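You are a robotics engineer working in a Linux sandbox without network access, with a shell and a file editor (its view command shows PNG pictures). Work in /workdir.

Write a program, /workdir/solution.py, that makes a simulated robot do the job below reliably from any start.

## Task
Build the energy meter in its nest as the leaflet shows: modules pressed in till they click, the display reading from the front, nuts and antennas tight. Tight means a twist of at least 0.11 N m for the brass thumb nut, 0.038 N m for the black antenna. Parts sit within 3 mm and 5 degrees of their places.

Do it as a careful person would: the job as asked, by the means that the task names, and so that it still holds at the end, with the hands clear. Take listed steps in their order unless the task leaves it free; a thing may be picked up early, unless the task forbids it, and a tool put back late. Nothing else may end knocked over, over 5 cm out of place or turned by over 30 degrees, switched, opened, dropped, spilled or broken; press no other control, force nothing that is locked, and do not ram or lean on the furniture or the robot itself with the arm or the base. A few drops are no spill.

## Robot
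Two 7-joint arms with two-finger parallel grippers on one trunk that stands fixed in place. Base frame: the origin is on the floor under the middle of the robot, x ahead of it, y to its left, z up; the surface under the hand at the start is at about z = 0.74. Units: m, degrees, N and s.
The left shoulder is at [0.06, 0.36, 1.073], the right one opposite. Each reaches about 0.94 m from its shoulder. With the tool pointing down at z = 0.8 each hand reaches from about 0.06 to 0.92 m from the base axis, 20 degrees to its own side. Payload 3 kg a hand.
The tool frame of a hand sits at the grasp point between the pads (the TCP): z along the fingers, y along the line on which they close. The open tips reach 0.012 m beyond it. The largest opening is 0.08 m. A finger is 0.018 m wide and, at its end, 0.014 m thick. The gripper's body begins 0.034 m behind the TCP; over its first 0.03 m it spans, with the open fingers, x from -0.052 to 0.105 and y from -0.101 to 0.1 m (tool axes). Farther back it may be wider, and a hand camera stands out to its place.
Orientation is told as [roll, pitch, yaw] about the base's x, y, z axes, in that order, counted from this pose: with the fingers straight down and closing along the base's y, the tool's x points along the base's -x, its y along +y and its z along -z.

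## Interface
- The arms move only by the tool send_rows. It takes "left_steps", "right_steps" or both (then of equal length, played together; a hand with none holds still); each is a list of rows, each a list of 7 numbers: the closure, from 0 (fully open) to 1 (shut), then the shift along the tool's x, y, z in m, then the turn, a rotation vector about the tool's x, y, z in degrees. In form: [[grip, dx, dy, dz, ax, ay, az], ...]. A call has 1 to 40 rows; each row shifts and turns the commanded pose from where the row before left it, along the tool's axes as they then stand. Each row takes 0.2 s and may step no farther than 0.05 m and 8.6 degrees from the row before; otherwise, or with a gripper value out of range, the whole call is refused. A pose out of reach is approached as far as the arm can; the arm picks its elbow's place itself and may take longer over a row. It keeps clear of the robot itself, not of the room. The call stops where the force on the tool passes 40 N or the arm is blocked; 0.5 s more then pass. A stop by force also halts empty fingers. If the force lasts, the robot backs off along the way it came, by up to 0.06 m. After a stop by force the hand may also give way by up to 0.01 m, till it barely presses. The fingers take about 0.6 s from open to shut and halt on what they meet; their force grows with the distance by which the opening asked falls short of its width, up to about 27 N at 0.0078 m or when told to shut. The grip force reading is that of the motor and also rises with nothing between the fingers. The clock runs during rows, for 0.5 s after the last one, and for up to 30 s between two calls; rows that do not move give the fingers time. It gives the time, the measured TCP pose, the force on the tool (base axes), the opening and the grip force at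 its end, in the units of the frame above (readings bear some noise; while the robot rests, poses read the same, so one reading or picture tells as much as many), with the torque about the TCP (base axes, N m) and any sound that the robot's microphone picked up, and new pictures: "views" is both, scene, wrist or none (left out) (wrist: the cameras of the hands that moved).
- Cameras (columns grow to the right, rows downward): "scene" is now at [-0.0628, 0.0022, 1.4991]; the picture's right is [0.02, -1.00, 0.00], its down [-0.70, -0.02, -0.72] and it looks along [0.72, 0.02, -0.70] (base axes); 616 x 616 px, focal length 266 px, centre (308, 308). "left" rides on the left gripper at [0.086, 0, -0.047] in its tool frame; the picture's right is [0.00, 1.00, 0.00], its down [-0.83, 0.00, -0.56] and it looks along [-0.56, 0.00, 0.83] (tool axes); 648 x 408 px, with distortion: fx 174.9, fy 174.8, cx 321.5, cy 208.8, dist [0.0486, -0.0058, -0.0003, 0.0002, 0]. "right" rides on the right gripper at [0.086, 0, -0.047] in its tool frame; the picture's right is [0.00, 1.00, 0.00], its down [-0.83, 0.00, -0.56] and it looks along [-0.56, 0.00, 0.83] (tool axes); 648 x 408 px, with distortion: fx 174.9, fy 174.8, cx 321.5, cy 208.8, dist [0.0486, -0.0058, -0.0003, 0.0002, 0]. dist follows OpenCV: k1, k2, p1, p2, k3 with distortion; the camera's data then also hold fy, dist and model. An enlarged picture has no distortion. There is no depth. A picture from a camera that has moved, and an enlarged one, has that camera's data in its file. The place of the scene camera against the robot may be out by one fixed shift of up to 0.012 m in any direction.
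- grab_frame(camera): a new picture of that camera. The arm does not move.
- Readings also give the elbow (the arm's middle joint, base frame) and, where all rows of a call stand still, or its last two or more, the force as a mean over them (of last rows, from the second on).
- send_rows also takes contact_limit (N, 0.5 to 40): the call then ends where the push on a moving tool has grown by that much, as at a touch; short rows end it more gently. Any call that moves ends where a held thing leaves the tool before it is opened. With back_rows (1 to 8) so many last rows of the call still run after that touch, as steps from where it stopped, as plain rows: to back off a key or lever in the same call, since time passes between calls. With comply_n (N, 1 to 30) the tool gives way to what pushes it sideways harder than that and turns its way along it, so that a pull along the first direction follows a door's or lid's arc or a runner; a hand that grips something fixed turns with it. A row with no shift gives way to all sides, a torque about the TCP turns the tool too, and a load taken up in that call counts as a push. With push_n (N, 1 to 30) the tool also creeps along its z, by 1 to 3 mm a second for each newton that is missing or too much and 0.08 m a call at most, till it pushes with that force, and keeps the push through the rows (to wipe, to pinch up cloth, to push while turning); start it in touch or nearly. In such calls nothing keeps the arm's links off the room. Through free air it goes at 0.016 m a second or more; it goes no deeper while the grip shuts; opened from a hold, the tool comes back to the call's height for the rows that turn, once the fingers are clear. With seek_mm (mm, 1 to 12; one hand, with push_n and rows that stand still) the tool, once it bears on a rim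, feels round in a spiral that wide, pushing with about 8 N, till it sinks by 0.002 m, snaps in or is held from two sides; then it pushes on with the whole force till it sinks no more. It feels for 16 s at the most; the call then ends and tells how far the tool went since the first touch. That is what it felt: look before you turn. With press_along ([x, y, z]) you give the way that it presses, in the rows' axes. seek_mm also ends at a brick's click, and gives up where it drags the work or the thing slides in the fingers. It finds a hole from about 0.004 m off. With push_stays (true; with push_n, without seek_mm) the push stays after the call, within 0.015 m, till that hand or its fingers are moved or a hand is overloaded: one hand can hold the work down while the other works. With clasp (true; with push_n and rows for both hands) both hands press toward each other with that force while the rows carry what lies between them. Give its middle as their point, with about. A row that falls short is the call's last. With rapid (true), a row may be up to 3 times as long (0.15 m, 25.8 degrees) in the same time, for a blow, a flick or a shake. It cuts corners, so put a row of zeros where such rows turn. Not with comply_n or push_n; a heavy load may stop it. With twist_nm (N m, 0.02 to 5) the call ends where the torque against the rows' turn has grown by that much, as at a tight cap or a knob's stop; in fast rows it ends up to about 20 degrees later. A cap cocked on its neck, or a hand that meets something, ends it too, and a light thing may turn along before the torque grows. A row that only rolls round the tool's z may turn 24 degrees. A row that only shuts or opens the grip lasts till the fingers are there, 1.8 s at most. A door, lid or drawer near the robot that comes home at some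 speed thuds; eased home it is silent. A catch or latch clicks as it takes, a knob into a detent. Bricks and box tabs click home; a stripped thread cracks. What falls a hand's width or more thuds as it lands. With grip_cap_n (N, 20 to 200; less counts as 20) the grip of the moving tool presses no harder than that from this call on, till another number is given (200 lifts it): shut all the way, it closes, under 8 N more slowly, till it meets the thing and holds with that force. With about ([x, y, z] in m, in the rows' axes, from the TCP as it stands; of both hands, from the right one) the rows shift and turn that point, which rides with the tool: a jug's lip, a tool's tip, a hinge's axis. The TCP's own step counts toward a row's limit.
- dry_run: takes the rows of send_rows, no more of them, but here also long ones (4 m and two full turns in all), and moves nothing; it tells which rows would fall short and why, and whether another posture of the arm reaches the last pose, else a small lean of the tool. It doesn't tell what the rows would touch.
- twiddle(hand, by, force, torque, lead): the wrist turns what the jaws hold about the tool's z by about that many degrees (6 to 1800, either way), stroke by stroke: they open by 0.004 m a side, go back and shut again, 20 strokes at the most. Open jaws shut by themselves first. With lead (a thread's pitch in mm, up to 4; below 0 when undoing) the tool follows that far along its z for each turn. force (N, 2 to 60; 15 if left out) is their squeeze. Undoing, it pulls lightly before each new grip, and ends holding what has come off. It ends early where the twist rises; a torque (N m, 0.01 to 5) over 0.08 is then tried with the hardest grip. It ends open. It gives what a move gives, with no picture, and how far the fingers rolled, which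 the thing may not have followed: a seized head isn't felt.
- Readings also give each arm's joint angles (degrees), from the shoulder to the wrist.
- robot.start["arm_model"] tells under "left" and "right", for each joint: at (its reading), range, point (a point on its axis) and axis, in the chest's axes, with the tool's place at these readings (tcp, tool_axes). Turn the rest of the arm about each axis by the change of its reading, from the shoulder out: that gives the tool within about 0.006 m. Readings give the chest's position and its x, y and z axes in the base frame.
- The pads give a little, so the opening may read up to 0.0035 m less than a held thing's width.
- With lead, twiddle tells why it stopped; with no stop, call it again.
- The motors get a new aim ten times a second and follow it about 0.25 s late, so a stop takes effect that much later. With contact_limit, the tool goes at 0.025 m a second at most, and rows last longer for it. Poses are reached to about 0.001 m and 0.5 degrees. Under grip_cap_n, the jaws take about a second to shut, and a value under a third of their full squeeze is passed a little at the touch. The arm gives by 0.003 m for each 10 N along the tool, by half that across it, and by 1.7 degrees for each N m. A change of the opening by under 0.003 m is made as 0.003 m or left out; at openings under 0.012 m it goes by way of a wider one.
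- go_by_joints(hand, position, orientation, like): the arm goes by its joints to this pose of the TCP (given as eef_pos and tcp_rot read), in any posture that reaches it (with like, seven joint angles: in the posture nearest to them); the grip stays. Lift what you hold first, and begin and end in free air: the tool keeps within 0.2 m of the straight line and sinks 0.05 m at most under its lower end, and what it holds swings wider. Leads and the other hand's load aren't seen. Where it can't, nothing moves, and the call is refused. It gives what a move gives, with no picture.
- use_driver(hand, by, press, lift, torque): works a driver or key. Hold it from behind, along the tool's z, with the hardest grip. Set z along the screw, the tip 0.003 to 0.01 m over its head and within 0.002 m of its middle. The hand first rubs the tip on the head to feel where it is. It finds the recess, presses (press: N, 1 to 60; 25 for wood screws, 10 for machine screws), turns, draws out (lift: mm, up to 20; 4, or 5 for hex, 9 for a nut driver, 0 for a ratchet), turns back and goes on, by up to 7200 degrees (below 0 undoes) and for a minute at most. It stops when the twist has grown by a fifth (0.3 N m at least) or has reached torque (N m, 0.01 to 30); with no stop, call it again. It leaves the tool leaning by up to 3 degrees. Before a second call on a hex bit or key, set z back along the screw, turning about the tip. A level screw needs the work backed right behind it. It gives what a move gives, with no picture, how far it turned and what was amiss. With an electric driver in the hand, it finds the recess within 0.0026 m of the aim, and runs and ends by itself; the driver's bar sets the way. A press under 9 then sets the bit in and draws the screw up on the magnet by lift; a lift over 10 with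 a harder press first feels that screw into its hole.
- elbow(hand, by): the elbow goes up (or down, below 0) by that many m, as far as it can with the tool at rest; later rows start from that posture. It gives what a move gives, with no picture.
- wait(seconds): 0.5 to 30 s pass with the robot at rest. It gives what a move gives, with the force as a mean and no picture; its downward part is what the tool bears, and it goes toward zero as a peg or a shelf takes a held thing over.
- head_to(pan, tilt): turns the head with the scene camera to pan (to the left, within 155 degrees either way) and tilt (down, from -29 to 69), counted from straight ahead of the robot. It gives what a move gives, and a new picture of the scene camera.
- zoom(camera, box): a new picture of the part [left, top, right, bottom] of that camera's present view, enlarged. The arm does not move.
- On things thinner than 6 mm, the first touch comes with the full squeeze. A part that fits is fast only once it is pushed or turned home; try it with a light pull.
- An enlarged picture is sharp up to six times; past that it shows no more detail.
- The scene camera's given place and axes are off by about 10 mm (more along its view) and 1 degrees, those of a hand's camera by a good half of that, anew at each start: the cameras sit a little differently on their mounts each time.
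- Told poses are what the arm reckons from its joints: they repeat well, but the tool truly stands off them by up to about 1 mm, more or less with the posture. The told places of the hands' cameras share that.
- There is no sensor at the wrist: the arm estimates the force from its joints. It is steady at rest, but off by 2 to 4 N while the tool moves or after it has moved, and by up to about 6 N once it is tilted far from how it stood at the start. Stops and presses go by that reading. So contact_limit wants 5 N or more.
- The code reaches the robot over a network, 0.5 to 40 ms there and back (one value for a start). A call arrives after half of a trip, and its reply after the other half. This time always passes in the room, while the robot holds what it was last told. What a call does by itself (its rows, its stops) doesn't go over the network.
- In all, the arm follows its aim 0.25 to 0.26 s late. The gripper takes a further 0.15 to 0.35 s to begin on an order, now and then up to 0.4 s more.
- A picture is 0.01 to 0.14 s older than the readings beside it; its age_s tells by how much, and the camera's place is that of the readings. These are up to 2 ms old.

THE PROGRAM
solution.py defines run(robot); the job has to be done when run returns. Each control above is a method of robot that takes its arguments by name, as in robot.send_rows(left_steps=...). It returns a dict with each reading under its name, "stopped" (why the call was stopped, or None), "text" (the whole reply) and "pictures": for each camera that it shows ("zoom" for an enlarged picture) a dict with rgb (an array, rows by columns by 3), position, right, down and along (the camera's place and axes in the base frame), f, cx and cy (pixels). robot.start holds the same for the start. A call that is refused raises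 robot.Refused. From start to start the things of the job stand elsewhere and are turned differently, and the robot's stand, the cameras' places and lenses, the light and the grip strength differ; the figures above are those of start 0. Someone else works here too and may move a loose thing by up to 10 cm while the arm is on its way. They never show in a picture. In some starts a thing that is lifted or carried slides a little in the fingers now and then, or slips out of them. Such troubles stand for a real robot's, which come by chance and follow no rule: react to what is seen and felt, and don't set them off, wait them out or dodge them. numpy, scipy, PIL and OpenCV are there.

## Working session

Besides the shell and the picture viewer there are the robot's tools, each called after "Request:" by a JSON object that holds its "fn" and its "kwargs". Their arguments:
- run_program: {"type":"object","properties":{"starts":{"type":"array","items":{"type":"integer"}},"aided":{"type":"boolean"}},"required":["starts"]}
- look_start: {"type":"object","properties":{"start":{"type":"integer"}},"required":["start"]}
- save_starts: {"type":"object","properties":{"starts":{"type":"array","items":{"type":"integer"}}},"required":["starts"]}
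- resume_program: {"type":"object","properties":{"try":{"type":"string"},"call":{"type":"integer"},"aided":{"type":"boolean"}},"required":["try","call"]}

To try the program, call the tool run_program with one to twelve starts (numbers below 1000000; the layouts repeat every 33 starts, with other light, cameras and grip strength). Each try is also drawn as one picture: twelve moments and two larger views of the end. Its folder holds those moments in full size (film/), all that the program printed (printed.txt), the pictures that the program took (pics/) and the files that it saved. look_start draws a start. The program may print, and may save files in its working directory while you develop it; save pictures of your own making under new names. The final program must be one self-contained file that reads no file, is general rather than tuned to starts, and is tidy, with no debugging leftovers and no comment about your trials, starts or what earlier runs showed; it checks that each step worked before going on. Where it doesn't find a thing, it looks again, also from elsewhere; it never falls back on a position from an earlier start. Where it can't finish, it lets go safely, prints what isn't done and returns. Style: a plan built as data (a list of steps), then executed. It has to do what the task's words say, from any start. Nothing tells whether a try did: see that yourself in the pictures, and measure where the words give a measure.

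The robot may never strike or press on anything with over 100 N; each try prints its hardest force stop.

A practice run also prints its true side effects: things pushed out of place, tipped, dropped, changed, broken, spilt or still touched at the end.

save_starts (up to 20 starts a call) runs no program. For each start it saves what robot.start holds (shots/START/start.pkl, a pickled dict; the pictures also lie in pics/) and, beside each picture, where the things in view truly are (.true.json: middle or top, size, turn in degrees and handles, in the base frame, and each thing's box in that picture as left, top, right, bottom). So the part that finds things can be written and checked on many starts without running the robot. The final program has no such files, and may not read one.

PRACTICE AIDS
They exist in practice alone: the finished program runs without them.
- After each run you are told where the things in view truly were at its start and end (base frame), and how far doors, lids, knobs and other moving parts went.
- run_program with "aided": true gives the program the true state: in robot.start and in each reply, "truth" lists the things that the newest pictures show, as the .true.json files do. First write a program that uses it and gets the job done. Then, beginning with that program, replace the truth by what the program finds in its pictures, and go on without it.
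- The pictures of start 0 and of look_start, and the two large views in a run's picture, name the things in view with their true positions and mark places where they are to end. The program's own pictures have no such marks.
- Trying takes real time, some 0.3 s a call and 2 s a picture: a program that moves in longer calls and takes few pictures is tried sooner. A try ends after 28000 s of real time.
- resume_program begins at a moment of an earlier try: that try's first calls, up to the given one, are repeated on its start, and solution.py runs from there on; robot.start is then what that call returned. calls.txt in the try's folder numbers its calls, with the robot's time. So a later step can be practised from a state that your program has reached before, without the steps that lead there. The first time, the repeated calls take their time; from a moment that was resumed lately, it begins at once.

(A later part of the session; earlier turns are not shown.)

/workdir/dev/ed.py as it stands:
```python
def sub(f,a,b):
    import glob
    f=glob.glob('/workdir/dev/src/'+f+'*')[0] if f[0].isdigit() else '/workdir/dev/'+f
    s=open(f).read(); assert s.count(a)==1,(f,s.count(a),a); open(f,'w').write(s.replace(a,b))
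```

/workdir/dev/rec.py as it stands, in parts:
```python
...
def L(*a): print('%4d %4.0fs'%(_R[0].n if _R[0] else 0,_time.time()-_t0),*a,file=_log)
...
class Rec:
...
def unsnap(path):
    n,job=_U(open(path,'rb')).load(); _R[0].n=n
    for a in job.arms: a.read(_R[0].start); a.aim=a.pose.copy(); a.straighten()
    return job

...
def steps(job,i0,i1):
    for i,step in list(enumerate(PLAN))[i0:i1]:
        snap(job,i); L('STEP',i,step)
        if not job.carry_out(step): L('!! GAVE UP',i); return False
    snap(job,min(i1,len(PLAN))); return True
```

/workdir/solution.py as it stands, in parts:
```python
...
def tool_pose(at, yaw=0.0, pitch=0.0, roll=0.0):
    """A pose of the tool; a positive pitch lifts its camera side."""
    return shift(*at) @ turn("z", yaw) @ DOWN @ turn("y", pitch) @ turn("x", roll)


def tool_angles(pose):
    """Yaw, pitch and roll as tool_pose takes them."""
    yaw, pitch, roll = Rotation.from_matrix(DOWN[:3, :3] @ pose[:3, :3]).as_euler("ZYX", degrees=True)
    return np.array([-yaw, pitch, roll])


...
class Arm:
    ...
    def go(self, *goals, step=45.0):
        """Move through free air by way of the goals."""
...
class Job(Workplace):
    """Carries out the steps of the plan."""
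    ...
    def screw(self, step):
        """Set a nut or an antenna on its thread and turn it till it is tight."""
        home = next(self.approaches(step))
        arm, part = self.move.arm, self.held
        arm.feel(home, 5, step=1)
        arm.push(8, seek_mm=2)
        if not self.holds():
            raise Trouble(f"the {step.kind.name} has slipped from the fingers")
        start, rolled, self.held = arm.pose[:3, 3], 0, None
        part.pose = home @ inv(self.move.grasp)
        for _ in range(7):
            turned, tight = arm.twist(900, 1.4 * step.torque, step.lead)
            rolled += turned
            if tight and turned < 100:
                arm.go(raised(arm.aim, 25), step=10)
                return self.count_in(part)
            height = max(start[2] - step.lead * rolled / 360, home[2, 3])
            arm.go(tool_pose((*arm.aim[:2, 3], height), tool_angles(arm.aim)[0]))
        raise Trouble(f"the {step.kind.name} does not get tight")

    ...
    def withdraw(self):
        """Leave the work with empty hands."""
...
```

```bash
cd /workdir/dev; cat src/60_planning.py rec.py d_all.py d_res.py res.sh build.sh lg
```

```text
# ---------------------------------------------------------------- planning grasps and moves

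ROOM = 3.2  # between an open finger and the part that it is about to take
FACES = [np.eye(4), turn("y", 90), turn("y", -90), turn("x", 90), turn("x", -90), turn("y", 180)]


@dataclass
class Grasps:
    """Ways to hold a kind of part: the tool's poses in its frame, their widths and costs, and which suit fitting it."""
    poses: np.ndarray
    widths: np.ndarray
    costs: np.ndarray
    straight: np.ndarray


@cache
def grasps_for(kind):
    rows = [(shift(*top) @ DOWN @ half_turn @ shift(0, 0, bite - TIP), width, 0.1 * rank, True)
            for rank, (top, width, bite) in enumerate(kind.grips) for half_turn in HALF_TURNS]
    for frame in [] if kind.flat else [np.eye(4), turn("x", 90)] + [turn("z", 90)] * (not kind.round):
        half = np.abs(apply(inv(frame), kind.hull)).max(0)
        line_contact = kind.round and frame[2, 2] > 0.5
        face = spots(np.arange(-1, 1.1) if line_contact else np.arange(0.5 - half[0], half[0]), 0, np.arange(0.5 - half[2], half[2]))
        leans = np.add.outer((0, 90, 180, 270), (0, 12, -12, 24, -24, 35, -35, 40, -40)).ravel()
        anchors = spots((-6, -3, 0, 3, 6), 0, np.arange(-3, 4) * max(3.0, half[2] / 3.5))
        for lean, anchor in itertools.product(leans if half[1] < 25 else (), anchors):
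            pose = shift(*anchor) @ turn("y", lean) @ DOWN @ shift(0, 0, -7)
            x, _, z = apply(inv(pose), face).T
            hold = np.sum((np.abs(x) < PAD_HALF - 0.5) & (z > PAD_TOP) & (z < TIP - 1)) / (33 if line_contact else 140)
            if hold > 0.36 and z.min() > -28 and anchor @ pose[:3, 2] < 1:
                cost = 0.1 + 0.8 * max(1 - hold, 0) + 0.02 * abs(x.mean()) + 0.3 * (kind.round and not line_contact)
                rows += [(half_turn @ frame @ pose if frame[2, 2] > 0.5 else frame @ half_turn @ pose, 2 * half[1], cost, False)
                         for half_turn in HALF_TURNS]
    return Grasps(*map(np.array, zip(*rows)))


def hand_costs(arms, tools, gaps, obstacles):
    """What it costs each arm to have its tool at each pose with the fingers that far open; infinite where it can't."""
    costs = np.full((len(arms), len(tools)), np.inf)
    usable = np.flatnonzero((tools[:, 2, 2] < -np.cos(np.radians(57))) & (np.abs(tools[:, 2, 1]) < 0.56))
    strain = np.array([arm.strain(tools[usable]) for arm in arms])
    usable, strain = usable[strain.min(0) < 1], strain[:, strain.min(0) < 1]
    room = np.zeros(len(usable))
    for gap in np.unique(gaps[usable]):
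        some = gaps[usable] == gap
        room[some] = clearance(tools[usable[some], None] @ fingers(gap), obstacles) - 0.9
    clear = room > 0
    room[clear] = np.minimum(room[clear], (clearance(tools[usable[clear], None] @ HAND, obstacles) - 2) / 2)
    cost = 0.5 * strain ** 2 + 0.5 * np.exp(-np.abs(room) / 1.5) + 0.5 * (1 + tools[usable, 2, 2]) + tools[usable, 2, 1] ** 2
    costs[:, usable] = np.where((strain < 1) & (room > 0), cost, np.inf)
    return costs


@dataclass
class Move:
    """A part is taken by an arm whose tool stands at grasp in the part's frame, and brought to the goal.

    In a rough move it is not known how exactly the part sits in the fingers.
    """
    arm: Arm
    grasp: np.ndarray
    width: float
    goal: np.ndarray
    last: bool
    cost: float
    rough: bool = False


def plan_move(arms, kind, pose, target, fitting, stages, obstacles):
    """The first move of the cheapest way to bring a part to its target; on the way it may be set down at stages.

    For fitting, the last move must hold the part straight from above.
    """
    grasps = grasps_for(kind)

    def costs(poses, only=slice(None)):
        tools = np.array(poses)[:, None] @ grasps.poses[only]
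        gaps = np.broadcast_to(grasps.widths[only] + 2 * ROOM, tools.shape[:2]).ravel()
        out = np.full((len(poses), len(arms), len(grasps.poses)), np.inf)
        out[..., only] = hand_costs(arms, tools.reshape(-1, 4, 4), gaps, obstacles).reshape(len(arms), len(poses), -1).swapaxes(0, 1)
        return out

    def cheapest(start_costs, goals, goal_costs, last):
        total = start_costs.min(0) + grasps.costs + goal_costs.min(0) + 1
        a, g = np.unravel_index(total.argmin(), total.shape)
        variant = inv(pose) @ starts[start_costs[:, a, g].argmin()]
        goal = goals[goal_costs[:, a, g].argmin()] @ inv(variant)
        return Move(arms[a], variant @ grasps.poses[g], grasps.widths[g], goal, last, total[a, g])

    starts, targets = [squared(kind, pose) @ alike for alike in kind.alike], [target @ alike for alike in kind.alike]
    start_costs, target_costs = costs(starts), costs(targets, grasps.straight if fitting else slice(None))
    start_costs += 0.15 * np.array([arm.parked for arm in arms])[:, None]
    moves = [cheapest(start_costs, targets, target_costs, True)]
    for floor in stages if start_costs.min() < np.inf else ():
        if min(move.cost for move in moves) < (2.8 if len(moves) == 1 else 3 + len(moves) / 2):
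            break
        faces = LEVEL if kind.flat else [face for face in FACES if not kind.round or abs(face[2, 1]) < 0.5]
        stops = [resting(kind, turn("z", yaw) @ face, floor) for face in faces for yaw in range(0, 360, 30)]
        stop_costs, onward = costs(stops), target_costs.min(0)
        for _ in range(3):
            rest = (stop_costs + grasps.costs + onward).min(axis=(1, 2))[:, None, None] + 1
            onward = np.minimum(onward, (stop_costs + rest).min(0))
        moves.append(cheapest(start_costs, stops, stop_costs + rest, False))
    return min(moves, key=lambda move: move.cost)


def plan_rough_move(arms, kind, pose, stages, obstacles):
    """A move for a part whose faces no hand gets at: it is taken by its corners, as if it were round, and brought to a stage."""
    hull = kind.hull @ pose[:3, :3].T
    proxy = turned(kind.name, np.hypot(*hull.T[:2]).max(), hull[:, 2].max(), (8,), None, None)
    frame = shift(*pose[:3, 3])
    move = min((plan_move(arms, proxy, frame, resting(proxy, np.eye(4), floor), False, [], obstacles) for floor in stages),
               key=lambda move: move.cost)
    if move.cost == np.inf:
        raise Trouble(f"no hand gets at the {kind.name}")
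    return replace(move, grasp=inv(pose) @ frame @ move.grasp, goal=move.goal @ inv(frame) @ pose, last=False, rough=True)


def route(arm, goal, solid, obstacles, lowest):
    """A low way up, across and down to the goal that is within reach, and on which the hand with this solid keeps well clear."""
    start, ways = arm.aim, []
    inward = unit((arm.shoulder - (start + goal)[:3, 3] / 2) * [1, 1, 0])
    for pull in (0, 50, 110, 180, -70):
        for height in np.arange(max(min(start[2, 3], goal[2, 3]), lowest), 1150, 15):
            way = [raised(pose, max(height - pose[2, 3], 0)) for pose in (start, goal)]
            if pull:
                poses = arm.between(*way, 20)
                way.insert(1, shift(*pull * inward) @ poses[(len(poses) - 1) // 2])
            poses = np.array([way[0], *(pose for a, b in itertools.pairwise(way) for pose in arm.between(a, b, 20))])
            if clearance(poses[:, None] @ solid, obstacles).min() > 14:
                strain = arm.strain(poses)
                ways.append((strain.max(), [b for a, b in itertools.pairwise([start, *way, goal]) if max(apart(a, b)) > 0.1]))
                if strain.max() < max(0.85, strain[0] + 0.05, strain[-1] + 0.05):
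                    return ways[-1][1]
                break
    if not ways:
        raise Trouble(f"the {arm.name} arm has no clear way")
    return min(ways, key=lambda way: way[0])[1]


def viewpoint(arms, point, distance, yaw, slant, obstacles):
    """An arm and a pose from which its camera sees the point, with about that yaw and that far from straight down."""
    options = spots(np.arange(-180, 180, 20), (0, -15, -30, 15), (5, 20, 35))
    tools = np.array([tool_pose((0, 0, 0), yaw + swing, pitch) for swing, pitch, _ in options])
    rays = tools[:, :3, 2] * np.cos(np.radians(options[:, 2:])) - tools[:, :3, 0] * np.sin(np.radians(options[:, 2:]))
    tools[:, :3, 3] = point - distance * rays - tools[:, :3, :3] @ CAMERA_AT
    solid = np.concatenate([HAND, fingers(30), fingers(FULL_GAP)])
    blocked = [hidden(point[None], point - distance * ray, obstacles)[0] for ray in rays]
    cost = np.abs(options[:, 0]) / 60 + np.abs(options[:, 1]) / 60 + np.abs(np.degrees(np.arccos(-rays[:, 2])) - slant) / 20
    cost = np.where(clearance(tools[:, None] @ solid, obstacles) > 15, cost + 3 * np.array(blocked), np.inf)
    strain = np.array([arm.strain(tools) for arm in arms])
    cost = np.where(strain < 0.9, cost + strain + 2 * np.arange(len(arms))[:, None], np.inf)
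    a, i = np.unravel_index(cost.argmin(), cost.shape)
    if cost[a, i] < np.inf:
        return arms[a], tools[i]
    if distance > 350:
        raise Trouble("no hand's camera gets a view of the place")
    return viewpoint(arms, point, 1.25 * distance, yaw, slant, obstacles)




# ---- dev recorder
import pickle as _pk, sys as _sys, time as _time, traceback as _tb, os as _os, functools as _ft
np.set_printoptions(precision=2,suppress=True,linewidth=200)
_log=open('log.txt','w',buffering=1); _t0=_time.time(); _R=[None]
def L(*a): print('%4d %4.0fs'%(_R[0].n if _R[0] else 0,_time.time()-_t0),*a,file=_log)
def D(T): return f'{T[:3,3].round(1)} y{heading(T):.1f} t{angle(T[:3,2],UP):.1f}'
def DT(T): return f'{T[:3,3].round(1)} {tool_angles(T).round(1)}'
class Rec:
    def __init__(s,robot):
        s._r=robot; s.start=robot.start; s.Refused=robot.Refused; s.n=0; s.f=open('calls.pkl','wb'); s.k=0; _R[0]=s
        _pk.dump(('start',{},s._slim(robot.start)),s.f)
    def _slim(s,r):
        r=dict(r); r['pictures']={k:{a:b for a,b in p.items() if a!='rgb'} for k,p in (r.get('pictures') or {}).items()}; return r
    def __getattr__(s,name):
        def call(**kw):
            s.n+=1
            r=getattr(s._r,name)(**kw); _pk.dump((name,kw,s._slim(r)),s.f); s.f.flush()
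            h=kw.get('hand') or ('left' if 'left_steps' in kw else 'right' if 'right_steps' in kw else None)
            odd=[l for l in r['text'].split('\n') if l and not l.startswith(('clock','left_','right_','left joints','right joints','chest','head pan','truth'))]
            opts={k:v for k,v in kw.items() if not k.endswith('_steps')}
            if name=='elbow': L('   . elbow',h,r[h+'_joint angles'])
            elif name!='zoom' and h and (odd or opts and opts!={'contact_limit':9} or r['stopped']):
                L('   .',name,opts,np.array(r[h+'_eef_pos'])*1000,'F',r[h+'_contact_force'],'gap %.1f'%(r[h+'_finger_gap']*1000),'|'.join(odd).replace('the force on the tool changed by as much as was asked','touch').split('; the commanded')[0][:500])
            elif name=='wait' and odd: L('   . wait','|'.join(odd)[:300])
            return r
        return call
def keep(name,view,**more):
    d={k:v for k,v in vars(view).items() if k in ('pose','f','centre','screen','tool')}
    d['rgb']=cv2.imencode('.jpg',np.clip(view.rgb*200,0,255).round().astype(np.uint8),[1,97,cv2.IMWRITE_JPEG_SAMPLING_FACTOR,0x111111])[1]; d['white']=200; d.update(more); _pk.dump(d,open(name+'.view','wb'))
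def _nm(v):
    if not hasattr(v,'name'): v.name='v%04d'%_R[0].n; _R[0].k+=1; v.name+='' if not _os.path.exists(v.name+'.view') else '_%d'%_R[0].k; keep(v.name,v)
    return v.name
_fits=open('fits.pkl','wb')
def _rec(tag,kind,views,pose,**more):
    _pk.dump(dict(tag=tag,kind=kind,views=[_nm(v) for v in views],pose=pose,n=_R[0].n,screens=[v.screen.astype('f4') for v in views],**more),_fits); _fits.flush()
def _wrap(owner,name,after):
    f=owner[name] if isinstance(owner,dict) else getattr(owner,name)
    @_ft.wraps(f)
    def g(*a,**k):
        t=_time.time(); r=f(*a,**k); after(r,_time.time()-t,*a,**k); return r
    if isinstance(owner,dict): owner[name]=g
    else: setattr(owner,name,g)
_G=globals(); _KINDS={k:v for k,v in _G.items() if isinstance(v,Kind)}; _KINDS['PLATED']=MARKED[TRANSFORMER]
_se=seen_edges
def seen_edges(edges):
    f=_se(edges); f.kind=([n for n,k in _KINDS.items() if k.edges is edges]+['BENCH'])[0]; return f
def _kn(kind): return [n for n,k in _KINDS.items() if k is kind][0]
def _fp(r,t,views,edges_in,prior,*a,**k):
    who=_sys._getframe(2).f_code.co_name
    if who in ('locate','refine','fitted','<genexpr>'): return
    kind=getattr(edges_in,'kind',None); ax=k.get('axes',a[2] if len(a)>2 else np.eye(4))
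    L('  fit',who,kind,'%.2f'%r.share,D(r.pose),'moved',(r.pose-prior)[:3,3]@ax[:3,:3],rotvec(r.pose@inv(prior))@ax[:3,:3]); _rec(who,kind,views,r.pose,prior=prior,share=r.share)
_wrap(_G,'fit_pose',_fp)
_wrap(_G,'locate',lambda r,t,kind,view,ground,place,reach: (L('  locate',kind.name,'%.2f'%r.share,D(r.pose),'off',r.pose[:3,3]-place),_rec('locate',_kn(kind),[view],r.pose,place=place,bench=ground.bench,share=r.share)))
_wrap(_G,'refine',lambda r,t,kind,view,pose: (L('  '+_sys._getframe(2).f_code.co_name[:8].replace('look_aga','refine'),kind.name,'%.2f'%r.share,D(r.pose),'moved',(r.pose-pose)[:3,3]),_rec('refine',_kn(kind),[view],r.pose,prior=pose,share=r.share)))
_wrap(_G,'detect',lambda r,t,kind,view,ground,*a: (L('  detect',kind.name,'%.0fs'%t,' '.join('%.2f'%f.share for f in r[:STOCK[kind]+2])),[_rec('detect',_kn(kind),[view],f.pose,bench=ground.bench,share=f.share) for f in r[:STOCK[kind]]]))
_wrap(_G,'plan_move',lambda m,t,*a: L('  plan %.0fs'%t,m.arm.name,DT(a[2]@m.grasp),'>',DT(m.goal@m.grasp),'w',m.width,'last',m.last,'cost %.1f'%m.cost))
_wrap(Part,'read_mark',lambda r,t,p,view: p.kind.mark is not None and L('  mark',[np.round(mark_match(p.kind,view,p.frame@g),2).tolist() for g in p.kind.guises],p.belief))
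class _P(_pk.Pickler):
    def persistent_id(s,o): return _kn(o) if isinstance(o,Kind) else 'robot' if isinstance(o,Rec) else None
class _U(_pk.Unpickler):
    def persistent_load(s,i): return _R[0] if i=='robot' else _KINDS[i]
    def find_class(s,m,n): return _G[n] if n in ('Job','Arm','Camera','Part','Move') else super().find_class(m,n)
def _plain(o):
    if isinstance(o,(Job,Arm,Camera,Part,Move)): return o
def snap(job,tag):
    import types
    mod=_sys.modules.setdefault(__name__,types.ModuleType(__name__))
    for n in ('Job','Arm','Camera','Part','Move'): setattr(mod,n,_G[n])
    for c in [job.head]+[a.camera for a in job.arms]: c.lens={k:v for k,v in c.lens.items() if k!='rgb'}
    for a in job.arms: a.reply=_R[0]._slim(a.reply)
    with open(f'state_{tag}.pkl','wb') as f: _P(f).dump((_R[0].n,job))
    L('SNAP',tag,'call',_R[0].n)
def unsnap(path):
    n,job=_U(open(path,'rb')).load(); _R[0].n=n
    for a in job.arms: a.read(_R[0].start); a.aim=a.pose.copy(); a.straighten()
    return job

_wrap(_G,'held_pose',lambda r,t,kind,v,q: (L('  hold',kind.name,'%.2f'%r.share,D(r.pose),'moved',(r.pose-q)[:3,3]@v.tool[:3,:3],rotvec(r.pose@inv(q))@v.tool[:3,:3]),_rec('hold',_kn(kind),[v],r.pose,prior=q,share=r.share)))
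_wrap(Job,'align',lambda h,t,job,*a: (setattr(job,'home',h),L('  home',DT(h))))
_wrap(Arm,'push',lambda r,t,arm,*a,**k: L('  pushed',arm.pose[:3,3],arm.force,arm.clicked))
_print=print
def print(*a):
    e=_sys.exc_info()[1]; _print(*a)
    L('!!',*a,'' if e is None or isinstance(e,Trouble) else _tb.format_exc()[-700:].replace('\n','\n!!'))
def steps(job,i0,i1):
    for i,step in list(enumerate(PLAN))[i0:i1]:
        snap(job,i); L('STEP',i,step)
        if not job.carry_out(step): L('!! GAVE UP',i); return False
    snap(job,min(i1,len(PLAN))); return True
def run(robot):
    job=Job(Rec(robot)); L('RESULT',steps(job,0,@J@)); job.withdraw()
def run(robot):
    robot=Rec(robot); job=unsnap('/workdir/runs/@RUN@/state_@I@.pkl')
    steps(job,@I@,@J@); job.withdraw()
#!/bin/bash
# res.sh RUN I J [driver]: build a program that resumes at step I of RUN and stops before J
cd /workdir/dev; sed "s/@RUN@/$1/; s/@I@/$2/g; s/@J@/$3/" ${4:-d_res.py} > /tmp/drv.py; ./build.sh /tmp/drv.py; grep "SNAP $2 " ../runs/$1/log.txt
#!/bin/bash
# usage: build.sh [driver.py]  -> /workdir/solution.py and dev/lib.py
cd /workdir/dev; cat src/*.py > lib.py
if [ -n "$1" ]; then cat lib.py rec.py "$1" > ../solution.py; else cp lib.py ../solution.py; fi
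python3 -m py_compile ../solution.py && rm -rf ../__pycache__
#!/bin/bash
# lg RUN [N] [grep -v pattern]
grep -v "${3:-  mark\|refine\|elbow}" /workdir/runs/$1/log.txt | grep -v '^    \|^  File' | cut -c1-330 | tail -${2:-40}
```

```bash
cd /workdir/dev; ls ../runs; grep "STEP\|SNAP" ../runs/015_start0/log.txt | head -40; grep "STEP" ../runs/018_start0/log.txt; ./lg 018_start0 45; nproc; free -g; df -h /workdir | tail -1
```

```text
001_start0
003_start0
004_start0
005_start0
006_start0
007_start0
008_start0
008_start8
009_start0
010_start0
010_start8
011_start0
012_start0
013_start0
014_start0
014_start13
014_start3
014_start5
015_start0
016_start0
017_start0
018_start0
 186  165s SNAP 5 call 186
 186  165s STEP 5 press transformer
 254  366s SNAP 6 call 254
 254  366s STEP 6 press transformer
 257    9s STEP 6 press transformer
 350  247s STEP 7 lay spacer
 372  301s STEP 8 lay spacer
 402  371s STEP 9 lay spacer
 424  416s STEP 10 lay spacer
 465  500s STEP 11 lay logic board
 489  540s STEP 12 press display
 518  605s STEP 13 press radio module
 544  688s STEP 14 lay cover
 569  752s STEP 15 screw thumb nut
 594 1283s STEP 16 screw thumb nut
 618 1696s STEP 17 screw thumb nut
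 644 2119s STEP 18 screw thumb nut
 544  688s STEP 14 lay cover
 547  692s   locate cover 0.64 [502.8  -0.3 763. ] y59.0 t3.5 off [-2.08  0.14  5.3 ]
 547  692s   plan 0s left [502.6  -0.5 768. ] [59.  -3.4  0.6] > [645.    4.2 811.3] [-90.1  -0.    0. ] w 56 last True cost 1.4
 561  723s   hold cover [644.9   4.4 836.6] y-90.1 t0.2 moved [-0.03 -0.11  0.02] [ 0.01 -0.06 -0.09]
 562  723s   fit present NEST 1.00 [645.  -10.8 756.7] y-90.1 t0.0 moved [-0.   -0.03  0.  ] [0.   0.   0.01]
 565  728s    . send_rows {'contact_limit': 10} [645.3   4.4 832.1] F [0.1, 0.2, -0.5] gap 55.4 
 566  735s    . send_rows {'contact_limit': 10} [644.9   4.1 811. ] F [1.0, 1.1, 2.1] gap 55.4 
 569  752s SNAP 15 call 569
 569  752s STEP 15 screw thumb nut
 572  758s   locate thumb nut 0.63 [ 559.7 -165.7  754.3] y-0.0 t0.0 off [ 1.41 -0.95  0.06]
 572  759s   plan 1s left [ 559.7 -165.7  765.3] [-75.  -0.   0.] > [666.   69.2 823.8] [-165.1   -0.    -0. ] w 18.0 last True cost 1.2
 584  790s   hold thumb nut [666.3  69.6 823.9] y-90.0 t1.1 moved [0.54 0.02 0.9 ] [0.01 1.25 0.  ]
 585  791s   fit present NEST 0.90 [645.7 -10.1 757. ] y-90.1 t0.0 moved [0.71 0.73 0.33] [-0.02 -0.01 -0.06]
 588  803s    . send_rows {'contact_limit': 5} [667.3  69.8 830.4] F [0.0, 0.5, 1.4] gap 16.2 stopped in row 11 (left hand): touch
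 590  979s    . twiddle {'hand': 'left', 'by': 1080, 'force': 15, 'torque': 0.14300000000000002, 'lead': 0.8} [665.8  69.7 830.1] F [0.9, 0.0, -0.2] gap 27.2 fingers rolled: 970.0|strokes: 6
 591 1171s    . twiddle {'hand': 'left', 'by': 1080, 'force': 15, 'torque': 0.14300000000000002, 'lead': 0.8} [666.   69.1 829.9] F [0.5, -1.5, 0.0] gap 26.0 fingers rolled: 910.0|strokes: 6
 592 1280s    . twiddle {'hand': 'left', 'by': 1080, 'force': 15, 'torque': 0.14300000000000002, 'lead': 0.8} [666.   69.5 829.7] F [0.1, 0.1, 0.7] gap 26.0 fingers rolled: 300.0|strokes: 4|stopped: the twist at the wrist rose to the torque asked for
 594 1283s SNAP 16 call 594
 594 1283s STEP 16 screw thumb nut
 597 1290s   locate thumb nut 0.70 [ 559.8 -217.6  754.1] y-0.0 t0.0 off [ 1.72 -0.41 -0.11]
 597 1291s   plan 1s left [ 559.8 -217.6  765.1] [-75.  -0.   0.] > [624.   69.2 823.8] [59.9  0.  -0. ] w 18.0 last True cost 1.3
 608 1318s   hold thumb nut [624.3  69.8 825.7] y134.8 t1.2 moved [ 0.   -0.24 -0.27] [-0.01 -1.13 -0.  ]
 609 1319s   fit present NEST 0.70 [645.  -10.4 756.7] y-90.1 t0.0 moved [-0.    0.36  0.  ] [-0.    0.01  0.02]
 612 1330s    . send_rows {'contact_limit': 5} [623.9  70.2 828.3] F [1.1, 0.5, 0.4] gap 16.2 stopped in row 11 (left hand): touch
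 614 1474s    . twiddle {'hand': 'left', 'by': 1080, 'force': 15, 'torque': 0.14300000000000002, 'lead': 0.8} [623.9  70.1 827.5] F [-1.2, 0.0, -0.6] gap 26.3 fingers rolled: 1080.0|strokes: 7
 615 1642s    . twiddle {'hand': 'left', 'by': 1080, 'force': 15, 'torque': 0.14300000000000002, 'lead': 0.8} [623.6  70.4 828.1] F [-0.3, -0.1, -1.5] gap 27.2 fingers rolled: 1030.0|strokes: 7
 616 1693s    . twiddle {'hand': 'left', 'by': 1080, 'force': 15, 'torque': 0.14300000000000002, 'lead': 0.8} [623.6  69.9 827.8] F [0.7, 0.6, -0.7] gap 26.0 fingers rolled: 64.0|strokes: 3|stopped: the twist at the wrist rose to the torque asked for
 618 1696s SNAP 17 call 618
 618 1696s STEP 17 screw thumb nut
 622 1705s   locate thumb nut 0.68 [ 559.8 -268.7  754.4] y-0.0 t0.0 off [1.78 1.   0.16]
 622 1706s   plan 1s right [ 559.8 -268.7  765.4] [165.   0.  -0.] > [665.9 -60.8 823.8] [-165.1   -0.    -0. ] w 18.0 last True cost 1.4
 634 1734s   hold thumb nut [665.5 -60.7 824.5] y29.9 t0.4 moved [-0.03  0.08 -0.23] [ 0.   -0.23 -0.  ]
 635 1734s   fit present NEST 0.63 [645.3 -10.8 756.6] y-90.0 t0.0 moved [ 0.38 -0.03 -0.11] [0.01 0.   0.08]
 638 1746s    . send_rows {'contact_limit': 5} [665.3 -60.3 828.2] F [0.7, 1.7, 0.4] gap 16.2 stopped in row 9 (right hand): touch
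 640 1897s    . twiddle {'hand': 'right', 'by': 1080, 'force': 15, 'torque': 0.14300000000000002, 'lead': 0.8} [666.7 -59.8 825.6] F [-0.6, -1.5, -0.8] gap 26.3 fingers rolled: 1080.0|strokes: 7
 641 2066s    . twiddle {'hand': 'right', 'by': 1080, 'force': 15, 'torque': 0.14300000000000002, 'lead': 0.8} [666.8 -59.8 822.4] F [-0.4, -0.7, -0.6] gap 26.3 fingers rolled: 1010.0|strokes: 7
 642 2116s    . twiddle {'hand': 'right', 'by': 1080, 'force': 15, 'torque': 0.14300000000000002, 'lead': 0.8} [667.7 -59.8 822.4] F [-0.3, 0.3, -0.5] gap 26.3 fingers rolled: 64.0|strokes: 3|stopped: the twist at the wrist rose to the torque asked for
 644 2119s SNAP 18 call 644
 644 2119s STEP 18 screw thumb nut
 647 2123s   locate thumb nut 0.72 [ 560.3 -321.   754.4] y0.0 t0.0 off [2.48 0.36 0.17]
 647 2124s   plan 1s right [ 560.3 -321.   765.4] [-90.   0.  -0.] > [623.9 -60.8 823.8] [89.9  0.  -0. ] w 18.0 last True cost 1.4
 656 2143s    . send_rows {} [ 586.6 -211.7  850. ] F [-0.7, -1.9, -0.6] gap 0.0 stopped in row 15 (right hand): the held thing left the tool
 656 2143s ~~~~~~~~~~~~~~~~~~~~~~~^^^^^^
<run_path>.Trouble: the right arm was stopped: stopped in row 15 (right hand): the held thing left the tool; the commanded pose is now the measured one

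2
               total        used        free      shared  buff/cache   available
Mem:               3           0           3           0           0           3
Swap:              0           0           0
/dev/vda        252G  1.9G   80G   3% /
```

View /workdir/start0/pics/000_scene.png

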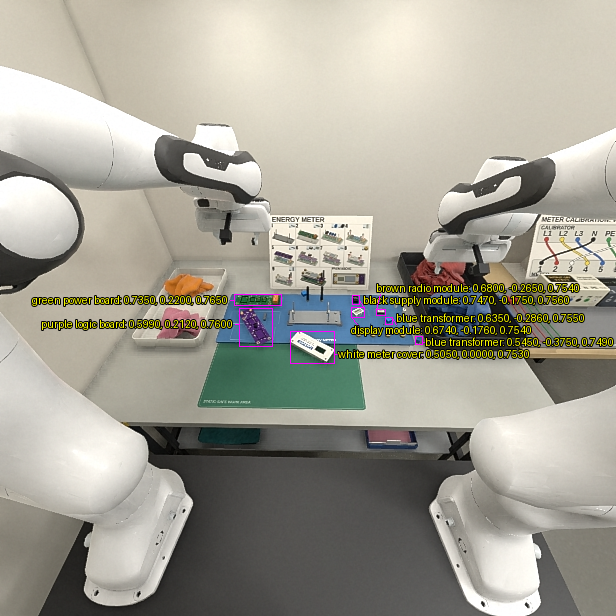

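```bash
cd /workdir/dev; cat > /tmp/e.py <<'E'
from ed import sub
sub('80',"arm.go(tool_pose((*arm.aim[:2, 3], height), tool_angles(arm.aim)[0]))","arm.go(tool_pose((*start[:2], height), tool_angles(arm.aim)[0]))")
sub('rec.py',"            s.n+=1\n","            s.n+=1\n            if _time.time()-_t0>_LIMIT: L('!! TIME'); raise _Out()\n")
sub('rec.py',"class Rec:","_LIMIT=6000\nclass _Out(BaseException): pass\nclass Rec:")
sub('rec.py',"L('SNAP',tag,'call',_R[0].n)","L('SNAP',tag,'call',_R[0].n,'rss',__import__('resource').getrusage(0).ru_maxrss//1024,'cpu %.0f'%_time.process_time())")
E
./p /tmp/e.py
cat > d_all.py <<'E'
def run(robot):
    job=Job(Rec(robot))
    try: L('RESULT',steps(job,0,@J@)); job.withdraw()
    except _Out: pass
E
cat > d_res.py <<'E'
def run(robot):
    robot=Rec(robot); job=unsnap('/workdir/runs/@RUN@/state_@I@.pkl')
    try: L('RESULT',steps(job,@I@,@J@)); job.withdraw()
    except _Out: pass
E
sed "s/@J@/99/" d_all.py > /tmp/drv.py; ./build.sh /tmp/drv.py; tail -5 ../solution.py
```

```text
    snap(job,min(i1,len(PLAN))); return True
def run(robot):
    job=Job(Rec(robot))
    try: L('RESULT',steps(job,0,99)); job.withdraw()
    except _Out: pass
```

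Request:
{"fn": "run_program", "kwargs": {"starts": [0,1,2,3,4,6], "aided": true}}

```text
start 0: the program crashed; ended at 0 s after 0 calls; force stops 0; side effects: none; picture: runs/019_start0/film.png
truly, at the start (base frame, m): green power board middle [0.735, 0.22, 0.765], turned -90.0 degrees; purple logic board middle [0.599, 0.212, 0.76], turned 33.0 degrees; white meter cover middle [0.505, 0.0, 0.753], turned 59.0 degrees; cream spacer middle [0.473, -0.211, 0.752], turned -94.0 degrees; cream spacer middle [0.835, -0.285, 0.752], turned 55.0 degrees; cream spacer middle [0.674, -0.352, 0.76], turned -150.0 degrees; cream spacer middle [0.714, -0.331, 0.76], turned -146.0 degrees; black supply module middle [0.747, -0.175, 0.756], turned -90.0 degrees; blue transformer middle [0.781, 0.034, 0.755], turned 16.0 degrees; blue transformer middle [0.545, -0.375, 0.749], turned -119.0 degrees; blue transformer middle [0.635, -0.286, 0.755], turned 115.0 degrees; display module middle [0.674, -0.176, 0.754], turned -54.0 degrees; brown radio module middle [0.68, -0.265, 0.754], turned -90.0 degrees; brass thumb nut middle [0.56, -0.165, 0.754], turned -90.0 degrees; brass thumb nut middle [0.56, -0.217, 0.754], turned -90.0 degrees; brass thumb nut middle [0.56, -0.269, 0.754], turned -90.0 degrees
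truly, at the end (base frame, m): green power board middle [0.735, 0.22, 0.765], turned -90.0 degrees; purple logic board middle [0.599, 0.212, 0.76], turned 33.0 degrees; white meter cover middle [0.505, 0.0, 0.753], turned 59.0 degrees; cream spacer middle [0.473, -0.211, 0.752], turned -94.0 degrees; cream spacer middle [0.835, -0.285, 0.752], turned 55.0 degrees; cream spacer middle [0.674, -0.352, 0.76], turned -150.0 degrees; cream spacer middle [0.714, -0.331, 0.76], turned -146.0 degrees; black supply module middle [0.747, -0.175, 0.756], turned -90.0 degrees; blue transformer middle [0.781, 0.034, 0.755], turned 16.0 degrees; blue transformer middle [0.545, -0.375, 0.749], turned -119.0 degrees; blue transformer middle [0.635, -0.286, 0.755], turned 115.0 degrees; display module middle [0.674, -0.176, 0.754], turned -54.0 degrees; brown radio module middle [0.68, -0.265, 0.754], turned -90.0 degrees; brass thumb nut middle [0.56, -0.165, 0.754], turned -90.0 degrees; brass thumb nut middle [0.56, -0.217, 0.754], turned -90.0 degrees; brass thumb nut middle [0.56, -0.269, 0.754], turned -90.0 degrees
Traceback (most recent call last):
  File "solution.py", line 1862, in run
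    try: L('RESULT',steps(job,0,99)); job.withdraw()
                    ~~~~~^^^^^^^^^^
  File "solution.py", line 1857, in steps
    snap(job,i); L('STEP',i,step)
    ~~~~^^^^^^^
  File "solution.py", line 1842, in snap
    L('SNAP',tag,'call',_R[0].n,'rss',__import__('resource').getrusage(0).ru_maxrss//1024,'cpu %.0f'%_time.process_time())
    ~^^^^^^^^^^^^^^^^^^^^^^^^^^^^^^^^^^^^^^^^^^^^^^^^^^^^^^^^^^^^^^^^^^^^^^^^^^^^^^^^^^^^^^^^^^^^^^^^^^^^^^^^^^^^^^^^^^^^^
  File "solution.py", line 1771, in L
    def L(*a): print('%4d %4.0fs'%(_R[0].n if _R[0] else 0,_time.time()-_t0),*a,file=_log)
               ~~~~~^^^^^^^^^^^^^^^^^^^^^^^^^^^^^^^^^^^^^^^^^^^^^^^^^^^^^^^^^^^^^^^^^^^^^^
TypeError: print() got an unexpected keyword argument 'file'

start 1: the program crashed; ended at 0 s after 0 calls; force stops 0; side effects: none; picture: runs/019_start1/film.png
truly, at the start (base frame, m): green power board middle [0.499, 0.175, 0.754], turned -142.0 degrees; purple logic board middle [0.569, 0.392, 0.759], turned -27.0 degrees; white meter cover middle [0.446, 0.001, 0.749], turned 99.0 degrees; cream spacer middle [0.8, 0.104, 0.752], turned 51.0 degrees; cream spacer middle [0.674, -0.17, 0.76], turned 63.0 degrees; cream spacer middle [0.448, -0.11, 0.752], turned -143.0 degrees; cream spacer middle [0.637, -0.057, 0.76], turned -17.0 degrees; black supply module middle [0.747, -0.025, 0.756], turned -90.0 degrees; blue transformer middle [0.771, 0.067, 0.755], turned -98.0 degrees; blue transformer middle [0.754, -0.166, 0.755], turned -105.0 degrees; blue transformer middle [0.855, -0.148, 0.747], turned 61.0 degrees; display module middle [0.678, -0.033, 0.754], turned 81.0 degrees; brown radio module middle [0.68, -0.115, 0.754], turned -90.0 degrees;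 brass thumb nut middle [0.56, -0.015, 0.754], turned -90.0 degrees; brass thumb nut middle [0.547, -0.052, 0.754], turned 65.0 degrees; brass thumb nut middle [0.56, -0.119, 0.754], turned -90.0 degrees
truly, at the end (base frame, m): green power board middle [0.499, 0.175, 0.754], turned -142.0 degrees; purple logic board middle [0.569, 0.392, 0.759], turned -27.0 degrees; white meter cover middle [0.446, 0.001, 0.749], turned 99.0 degrees; cream spacer middle [0.8, 0.104, 0.752], turned 51.0 degrees; cream spacer middle [0.674, -0.17, 0.76], turned 63.0 degrees; cream spacer middle [0.448, -0.11, 0.752], turned -143.0 degrees; cream spacer middle [0.637, -0.057, 0.76], turned -17.0 degrees; black supply module middle [0.747, -0.025, 0.756], turned -90.0 degrees; blue transformer middle [0.771, 0.067, 0.755], turned -98.0 degrees; blue transformer middle [0.754, -0.166, 0.755], turned -105.0 degrees; blue transformer middle [0.855, -0.148, 0.747], turned 61.0 degrees; display module middle [0.678, -0.033, 0.754], turned 81.0 degrees; brown radio module middle [0.68, -0.115, 0.754], turned -90.0 degrees; brass thumb nut middle [0.56, -0.015, 0.754], turned -90.0 degrees; brass thumb nut middle [0.547, -0.052, 0.754], turned 65.0 degrees; brass thumb nut middle [0.56, -0.119, 0.754], turned -90.0 degrees
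Traceback (most recent call last):
  File "solution.py", line 1862, in run
    try: L('RESULT',steps(job,0,99)); job.withdraw()
                    ~~~~~^^^^^^^^^^
  File "solution.py", line 1857, in steps
    snap(job,i); L('STEP',i,step)
    ~~~~^^^^^^^
  File "solution.py", line 1842, in snap
    L('SNAP',tag,'call',_R[0].n,'rss',__import__('resource').getrusage(0).ru_maxrss//1024,'cpu %.0f'%_time.process_time())
    ~^^^^^^^^^^^^^^^^^^^^^^^^^^^^^^^^^^^^^^^^^^^^^^^^^^^^^^^^^^^^^^^^^^^^^^^^^^^^^^^^^^^^^^^^^^^^^^^^^^^^^^^^^^^^^^^^^^^^^
  File "solution.py", line 1771, in L
    def L(*a): print('%4d %4.0fs'%(_R[0].n if _R[0] else 0,_time.time()-_t0),*a,file=_log)
               ~~~~~^^^^^^^^^^^^^^^^^^^^^^^^^^^^^^^^^^^^^^^^^^^^^^^^^^^^^^^^^^^^^^^^^^^^^^
TypeError: print() got an unexpected keyword argument 'file'

start 2: the program crashed; ended at 0 s after 0 calls; force stops 0; side effects: none; picture: runs/019_start2/film.png
truly, at the start (base frame, m): green power board middle [0.785, 0.22, 0.765], turned -90.0 degrees; purple logic board middle [0.604, 0.245, 0.754], turned -32.0 degrees; white meter cover middle [0.544, 0.042, 0.753], turned 46.0 degrees; cream spacer middle [0.429, -0.258, 0.752], turned 32.0 degrees; cream spacer middle [0.716, -0.301, 0.76], turned -115.0 degrees; cream spacer middle [0.654, -0.176, 0.76], turned 89.0 degrees; cream spacer middle [0.862, -0.291, 0.752], turned 99.0 degrees; black supply module middle [0.797, -0.175, 0.756], turned -90.0 degrees; blue transformer middle [0.65, -0.308, 0.755], turned -56.0 degrees; blue transformer middle [0.622, -0.375, 0.747], turned -49.0 degrees; blue transformer middle [0.684, -0.353, 0.755], turned -96.0 degrees; display module middle [0.73, -0.195, 0.754], turned -90.0 degrees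; brown radio module middle [0.747, -0.257, 0.754], turned 115.0 degrees; brass thumb nut middle [0.61, -0.165, 0.754], turned -90.0 degrees; brass thumb nut middle [0.61, -0.217, 0.754], turned -90.0 degrees; brass thumb nut middle [0.61, -0.269, 0.754], turned -90.0 degrees
truly, at the end (base frame, m): green power board middle [0.785, 0.22, 0.765], turned -90.0 degrees; purple logic board middle [0.604, 0.245, 0.754], turned -32.0 degrees; white meter cover middle [0.544, 0.042, 0.753], turned 46.0 degrees; cream spacer middle [0.429, -0.258, 0.752], turned 32.0 degrees; cream spacer middle [0.716, -0.301, 0.76], turned -115.0 degrees; cream spacer middle [0.654, -0.176, 0.76], turned 89.0 degrees; cream spacer middle [0.862, -0.291, 0.752], turned 99.0 degrees; black supply module middle [0.797, -0.175, 0.756], turned -90.0 degrees; blue transformer middle [0.65, -0.308, 0.755], turned -56.0 degrees; blue transformer middle [0.622, -0.375, 0.747], turned -49.0 degrees; blue transformer middle [0.684, -0.353, 0.755], turned -96.0 degrees; display module middle [0.73, -0.195, 0.754], turned -90.0 degrees; brown radio module middle [0.747, -0.257, 0.754], turned 115.0 degrees; brass thumb nut middle [0.61, -0.165, 0.754], turned -90.0 degrees; brass thumb nut middle [0.61, -0.217, 0.754], turned -90.0 degrees; brass thumb nut middle [0.61, -0.269, 0.754], turned -90.0 degrees
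Traceback (most recent call last):
  File "solution.py", line 1862, in run
    try: L('RESULT',steps(job,0,99)); job.withdraw()
                    ~~~~~^^^^^^^^^^
  File "solution.py", line 1857, in steps
    snap(job,i); L('STEP',i,step)
    ~~~~^^^^^^^
  File "solution.py", line 1842, in snap
    L('SNAP',tag,'call',_R[0].n,'rss',__import__('resource').getrusage(0).ru_maxrss//1024,'cpu %.0f'%_time.process_time())
    ~^^^^^^^^^^^^^^^^^^^^^^^^^^^^^^^^^^^^^^^^^^^^^^^^^^^^^^^^^^^^^^^^^^^^^^^^^^^^^^^^^^^^^^^^^^^^^^^^^^^^^^^^^^^^^^^^^^^^^
  File "solution.py", line 1771, in L
    def L(*a): print('%4d %4.0fs'%(_R[0].n if _R[0] else 0,_time.time()-_t0),*a,file=_log)
               ~~~~~^^^^^^^^^^^^^^^^^^^^^^^^^^^^^^^^^^^^^^^^^^^^^^^^^^^^^^^^^^^^^^^^^^^^^^
TypeError: print() got an unexpected keyword argument 'file'

start 3: the program crashed; ended at 0 s after 0 calls; force stops 0; side effects: none; picture: runs/019_start3/film.png
truly, at the start (base frame, m): green power board middle [0.736, 0.371, 0.765], turned -93.0 degrees; purple logic board middle [0.647, 0.32, 0.763], turned -90.0 degrees; white meter cover middle [0.515, 0.207, 0.753], turned 139.0 degrees; cream spacer middle [0.835, -0.201, 0.752], turned -120.0 degrees; cream spacer middle [0.396, -0.195, 0.752], turned -133.0 degrees; cream spacer middle [0.817, -0.244, 0.752], turned 87.0 degrees; cream spacer middle [0.65, -0.258, 0.76], turned -71.0 degrees; black supply module middle [0.747, -0.075, 0.756], turned -90.0 degrees; blue transformer middle [0.594, -0.133, 0.755], turned 104.0 degrees; blue transformer middle [0.634, -0.214, 0.755], turned -177.0 degrees; blue transformer middle [0.782, -0.196, 0.755], turned 10.0 degrees; display module middle [0.68, -0.095, 0.754], turned -90.0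 degrees; brown radio module middle [0.691, -0.179, 0.754], turned 162.0 degrees; brass thumb nut middle [0.56, -0.065, 0.754], turned -90.0 degrees; brass thumb nut middle [0.56, -0.117, 0.754], turned -90.0 degrees; brass thumb nut middle [0.56, -0.169, 0.754], turned -90.0 degrees
truly, at the end (base frame, m): green power board middle [0.736, 0.371, 0.765], turned -93.0 degrees; purple logic board middle [0.647, 0.32, 0.763], turned -90.0 degrees; white meter cover middle [0.515, 0.207, 0.753], turned 139.0 degrees; cream spacer middle [0.835, -0.201, 0.752], turned -120.0 degrees; cream spacer middle [0.396, -0.195, 0.752], turned -133.0 degrees; cream spacer middle [0.817, -0.244, 0.752], turned 87.0 degrees; cream spacer middle [0.65, -0.258, 0.76], turned -71.0 degrees; black supply module middle [0.747, -0.075, 0.756], turned -90.0 degrees; blue transformer middle [0.594, -0.133, 0.755], turned 104.0 degrees; blue transformer middle [0.634, -0.214, 0.755], turned -177.0 degrees; blue transformer middle [0.782, -0.196, 0.755], turned 10.0 degrees; display module middle [0.68, -0.095, 0.754], turned -90.0 degrees; brown radio module middle [0.691, -0.179, 0.754], turned 162.0 degrees; brass thumb nut middle [0.56, -0.065, 0.754], turned -90.0 degrees; brass thumb nut middle [0.56, -0.117, 0.754], turned -90.0 degrees; brass thumb nut middle [0.56, -0.169, 0.754], turned -90.0 degrees
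Traceback (most recent call last):
  File "solution.py", line 1862, in run
    try: L('RESULT',steps(job,0,99)); job.withdraw()
                    ~~~~~^^^^^^^^^^
  File "solution.py", line 1857, in steps
    snap(job,i); L('STEP',i,step)
    ~~~~^^^^^^^
  File "solution.py", line 1842, in snap
    L('SNAP',tag,'call',_R[0].n,'rss',__import__('resource').getrusage(0).ru_maxrss//1024,'cpu %.0f'%_time.process_time())
    ~^^^^^^^^^^^^^^^^^^^^^^^^^^^^^^^^^^^^^^^^^^^^^^^^^^^^^^^^^^^^^^^^^^^^^^^^^^^^^^^^^^^^^^^^^^^^^^^^^^^^^^^^^^^^^^^^^^^^^
  File "solution.py", line 1771, in L
    def L(*a): print('%4d %4.0fs'%(_R[0].n if _R[0] else 0,_time.time()-_t0),*a,file=_log)
               ~~~~~^^^^^^^^^^^^^^^^^^^^^^^^^^^^^^^^^^^^^^^^^^^^^^^^^^^^^^^^^^^^^^^^^^^^^^
TypeError: print() got an unexpected keyword argument 'file'

start 4: the program crashed; ended at 0 s after 0 calls; force stops 0; side effects: none; picture: runs/019_start4/film.png
truly, at the start (base frame, m): green power board middle [0.604, 0.259, 0.762], turned -2.0 degrees; purple logic board middle [0.583, 0.338, 0.76], turned 1.0 degrees; white meter cover middle [0.47, 0.156, 0.753], turned -172.0 degrees; cream spacer middle [0.626, -0.25, 0.76], turned -156.0 degrees; cream spacer middle [0.806, -0.098, 0.752], turned -169.0 degrees; cream spacer middle [0.838, -0.164, 0.752], turned -152.0 degrees; cream spacer middle [0.816, -0.213, 0.752], turned -63.0 degrees; black supply module middle [0.726, -0.084, 0.756], turned 176.0 degrees; blue transformer middle [0.734, -0.233, 0.755], turned -107.0 degrees; blue transformer middle [0.612, -0.089, 0.755], turned 61.0 degrees; blue transformer middle [0.877, -0.163, 0.747], turned -9.0 degrees; display module middle [0.68, -0.095, 0.754], turned -90.0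 degrees; brown radio module middle [0.68, -0.165, 0.754], turned -90.0 degrees; brass thumb nut middle [0.56, -0.065, 0.754], turned -90.0 degrees; brass thumb nut middle [0.56, -0.117, 0.754], turned -90.0 degrees; brass thumb nut middle [0.56, -0.169, 0.754], turned -90.0 degrees
truly, at the end (base frame, m): green power board middle [0.604, 0.259, 0.762], turned -2.0 degrees; purple logic board middle [0.583, 0.338, 0.76], turned 1.0 degrees; white meter cover middle [0.47, 0.156, 0.753], turned -172.0 degrees; cream spacer middle [0.626, -0.25, 0.76], turned -156.0 degrees; cream spacer middle [0.806, -0.098, 0.752], turned -169.0 degrees; cream spacer middle [0.838, -0.164, 0.752], turned -152.0 degrees; cream spacer middle [0.816, -0.213, 0.752], turned -63.0 degrees; black supply module middle [0.726, -0.084, 0.756], turned 176.0 degrees; blue transformer middle [0.734, -0.233, 0.755], turned -107.0 degrees; blue transformer middle [0.612, -0.089, 0.755], turned 61.0 degrees; blue transformer middle [0.877, -0.163, 0.747], turned -9.0 degrees; display module middle [0.68, -0.095, 0.754], turned -90.0 degrees; brown radio module middle [0.68, -0.165, 0.754], turned -90.0 degrees; brass thumb nut middle [0.56, -0.065, 0.754], turned -90.0 degrees; brass thumb nut middle [0.56, -0.117, 0.754], turned -90.0 degrees; brass thumb nut middle [0.56, -0.169, 0.754], turned -90.0 degrees
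Traceback (most recent call last):
  File "solution.py", line 1862, in run
    try: L('RESULT',steps(job,0,99)); job.withdraw()
                    ~~~~~^^^^^^^^^^
  File "solution.py", line 1857, in steps
    snap(job,i); L('STEP',i,step)
    ~~~~^^^^^^^
  File "solution.py", line 1842, in snap
    L('SNAP',tag,'call',_R[0].n,'rss',__import__('resource').getrusage(0).ru_maxrss//1024,'cpu %.0f'%_time.process_time())
    ~^^^^^^^^^^^^^^^^^^^^^^^^^^^^^^^^^^^^^^^^^^^^^^^^^^^^^^^^^^^^^^^^^^^^^^^^^^^^^^^^^^^^^^^^^^^^^^^^^^^^^^^^^^^^^^^^^^^^^
  File "solution.py", line 1771, in L
    def L(*a): print('%4d %4.0fs'%(_R[0].n if _R[0] else 0,_time.time()-_t0),*a,file=_log)
               ~~~~~^^^^^^^^^^^^^^^^^^^^^^^^^^^^^^^^^^^^^^^^^^^^^^^^^^^^^^^^^^^^^^^^^^^^^^
TypeError: print() got an unexpected keyword argument 'file'

start 6: the program crashed; ended at 0 s after 0 calls; force stops 0; side effects: none; picture: runs/019_start6/film.png
truly, at the start (base frame, m): green power board middle [0.573, 0.306, 0.756], turned 47.0 degrees; purple logic board middle [0.785, 0.281, 0.763], turned -115.0 degrees; white meter cover middle [0.563, 0.023, 0.753], turned 113.0 degrees; cream spacer middle [0.505, -0.123, 0.752], turned 164.0 degrees; cream spacer middle [0.438, -0.272, 0.752], turned 174.0 degrees; cream spacer middle [0.846, 0.033, 0.752], turned 38.0 degrees; cream spacer middle [0.867, -0.263, 0.752], turned -29.0 degrees; black supply module middle [0.797, -0.125, 0.756], turned -90.0 degrees; blue transformer middle [0.797, -0.09, 0.755], turned 166.0 degrees; blue transformer middle [0.701, -0.191, 0.755], turned 1.0 degrees; blue transformer middle [0.827, -0.045, 0.755], turned 17.0 degrees; display module middle [0.73, -0.145, 0.754], turned -90.0 degrees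; brown radio module middle [0.743, -0.203, 0.754], turned -52.0 degrees; brass thumb nut middle [0.61, -0.115, 0.754], turned -90.0 degrees; brass thumb nut middle [0.63, -0.173, 0.754], turned -171.0 degrees; brass thumb nut middle [0.61, -0.219, 0.754], turned -90.0 degrees
truly, at the end (base frame, m): green power board middle [0.573, 0.306, 0.756], turned 47.0 degrees; purple logic board middle [0.785, 0.281, 0.763], turned -115.0 degrees; white meter cover middle [0.563, 0.023, 0.753], turned 113.0 degrees; cream spacer middle [0.505, -0.123, 0.752], turned 164.0 degrees; cream spacer middle [0.438, -0.272, 0.752], turned 174.0 degrees; cream spacer middle [0.846, 0.033, 0.752], turned 38.0 degrees; cream spacer middle [0.867, -0.263, 0.752], turned -29.0 degrees; black supply module middle [0.797, -0.125, 0.756], turned -90.0 degrees; blue transformer middle [0.797, -0.09, 0.755], turned 166.0 degrees; blue transformer middle [0.701, -0.191, 0.755], turned 1.0 degrees; blue transformer middle [0.827, -0.045, 0.755], turned 17.0 degrees; display module middle [0.73, -0.145, 0.754], turned -90.0 degrees; brown radio module middle [0.743, -0.203, 0.754], turned -52.0 degrees; brass thumb nut middle [0.61, -0.115, 0.754], turned -90.0 degrees; brass thumb nut middle [0.63, -0.173, 0.754], turned -171.0 degrees; brass thumb nut middle [0.61, -0.219, 0.754], turned -90.0 degrees
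Traceback (most recent call last):
  File "solution.py", line 1862, in run
    try: L('RESULT',steps(job,0,99)); job.withdraw()
                    ~~~~~^^^^^^^^^^
  File "solution.py", line 1857, in steps
    snap(job,i); L('STEP',i,step)
    ~~~~^^^^^^^
  File "solution.py", line 1842, in snap
    L('SNAP',tag,'call',_R[0].n,'rss',__import__('resource').getrusage(0).ru_maxrss//1024,'cpu %.0f'%_time.process_time())
    ~^^^^^^^^^^^^^^^^^^^^^^^^^^^^^^^^^^^^^^^^^^^^^^^^^^^^^^^^^^^^^^^^^^^^^^^^^^^^^^^^^^^^^^^^^^^^^^^^^^^^^^^^^^^^^^^^^^^^^
  File "solution.py", line 1771, in L
    def L(*a): print('%4d %4.0fs'%(_R[0].n if _R[0] else 0,_time.time()-_t0),*a,file=_log)
               ~~~~~^^^^^^^^^^^^^^^^^^^^^^^^^^^^^^^^^^^^^^^^^^^^^^^^^^^^^^^^^^^^^^^^^^^^^^
TypeError: print() got an unexpected keyword argument 'file'
```

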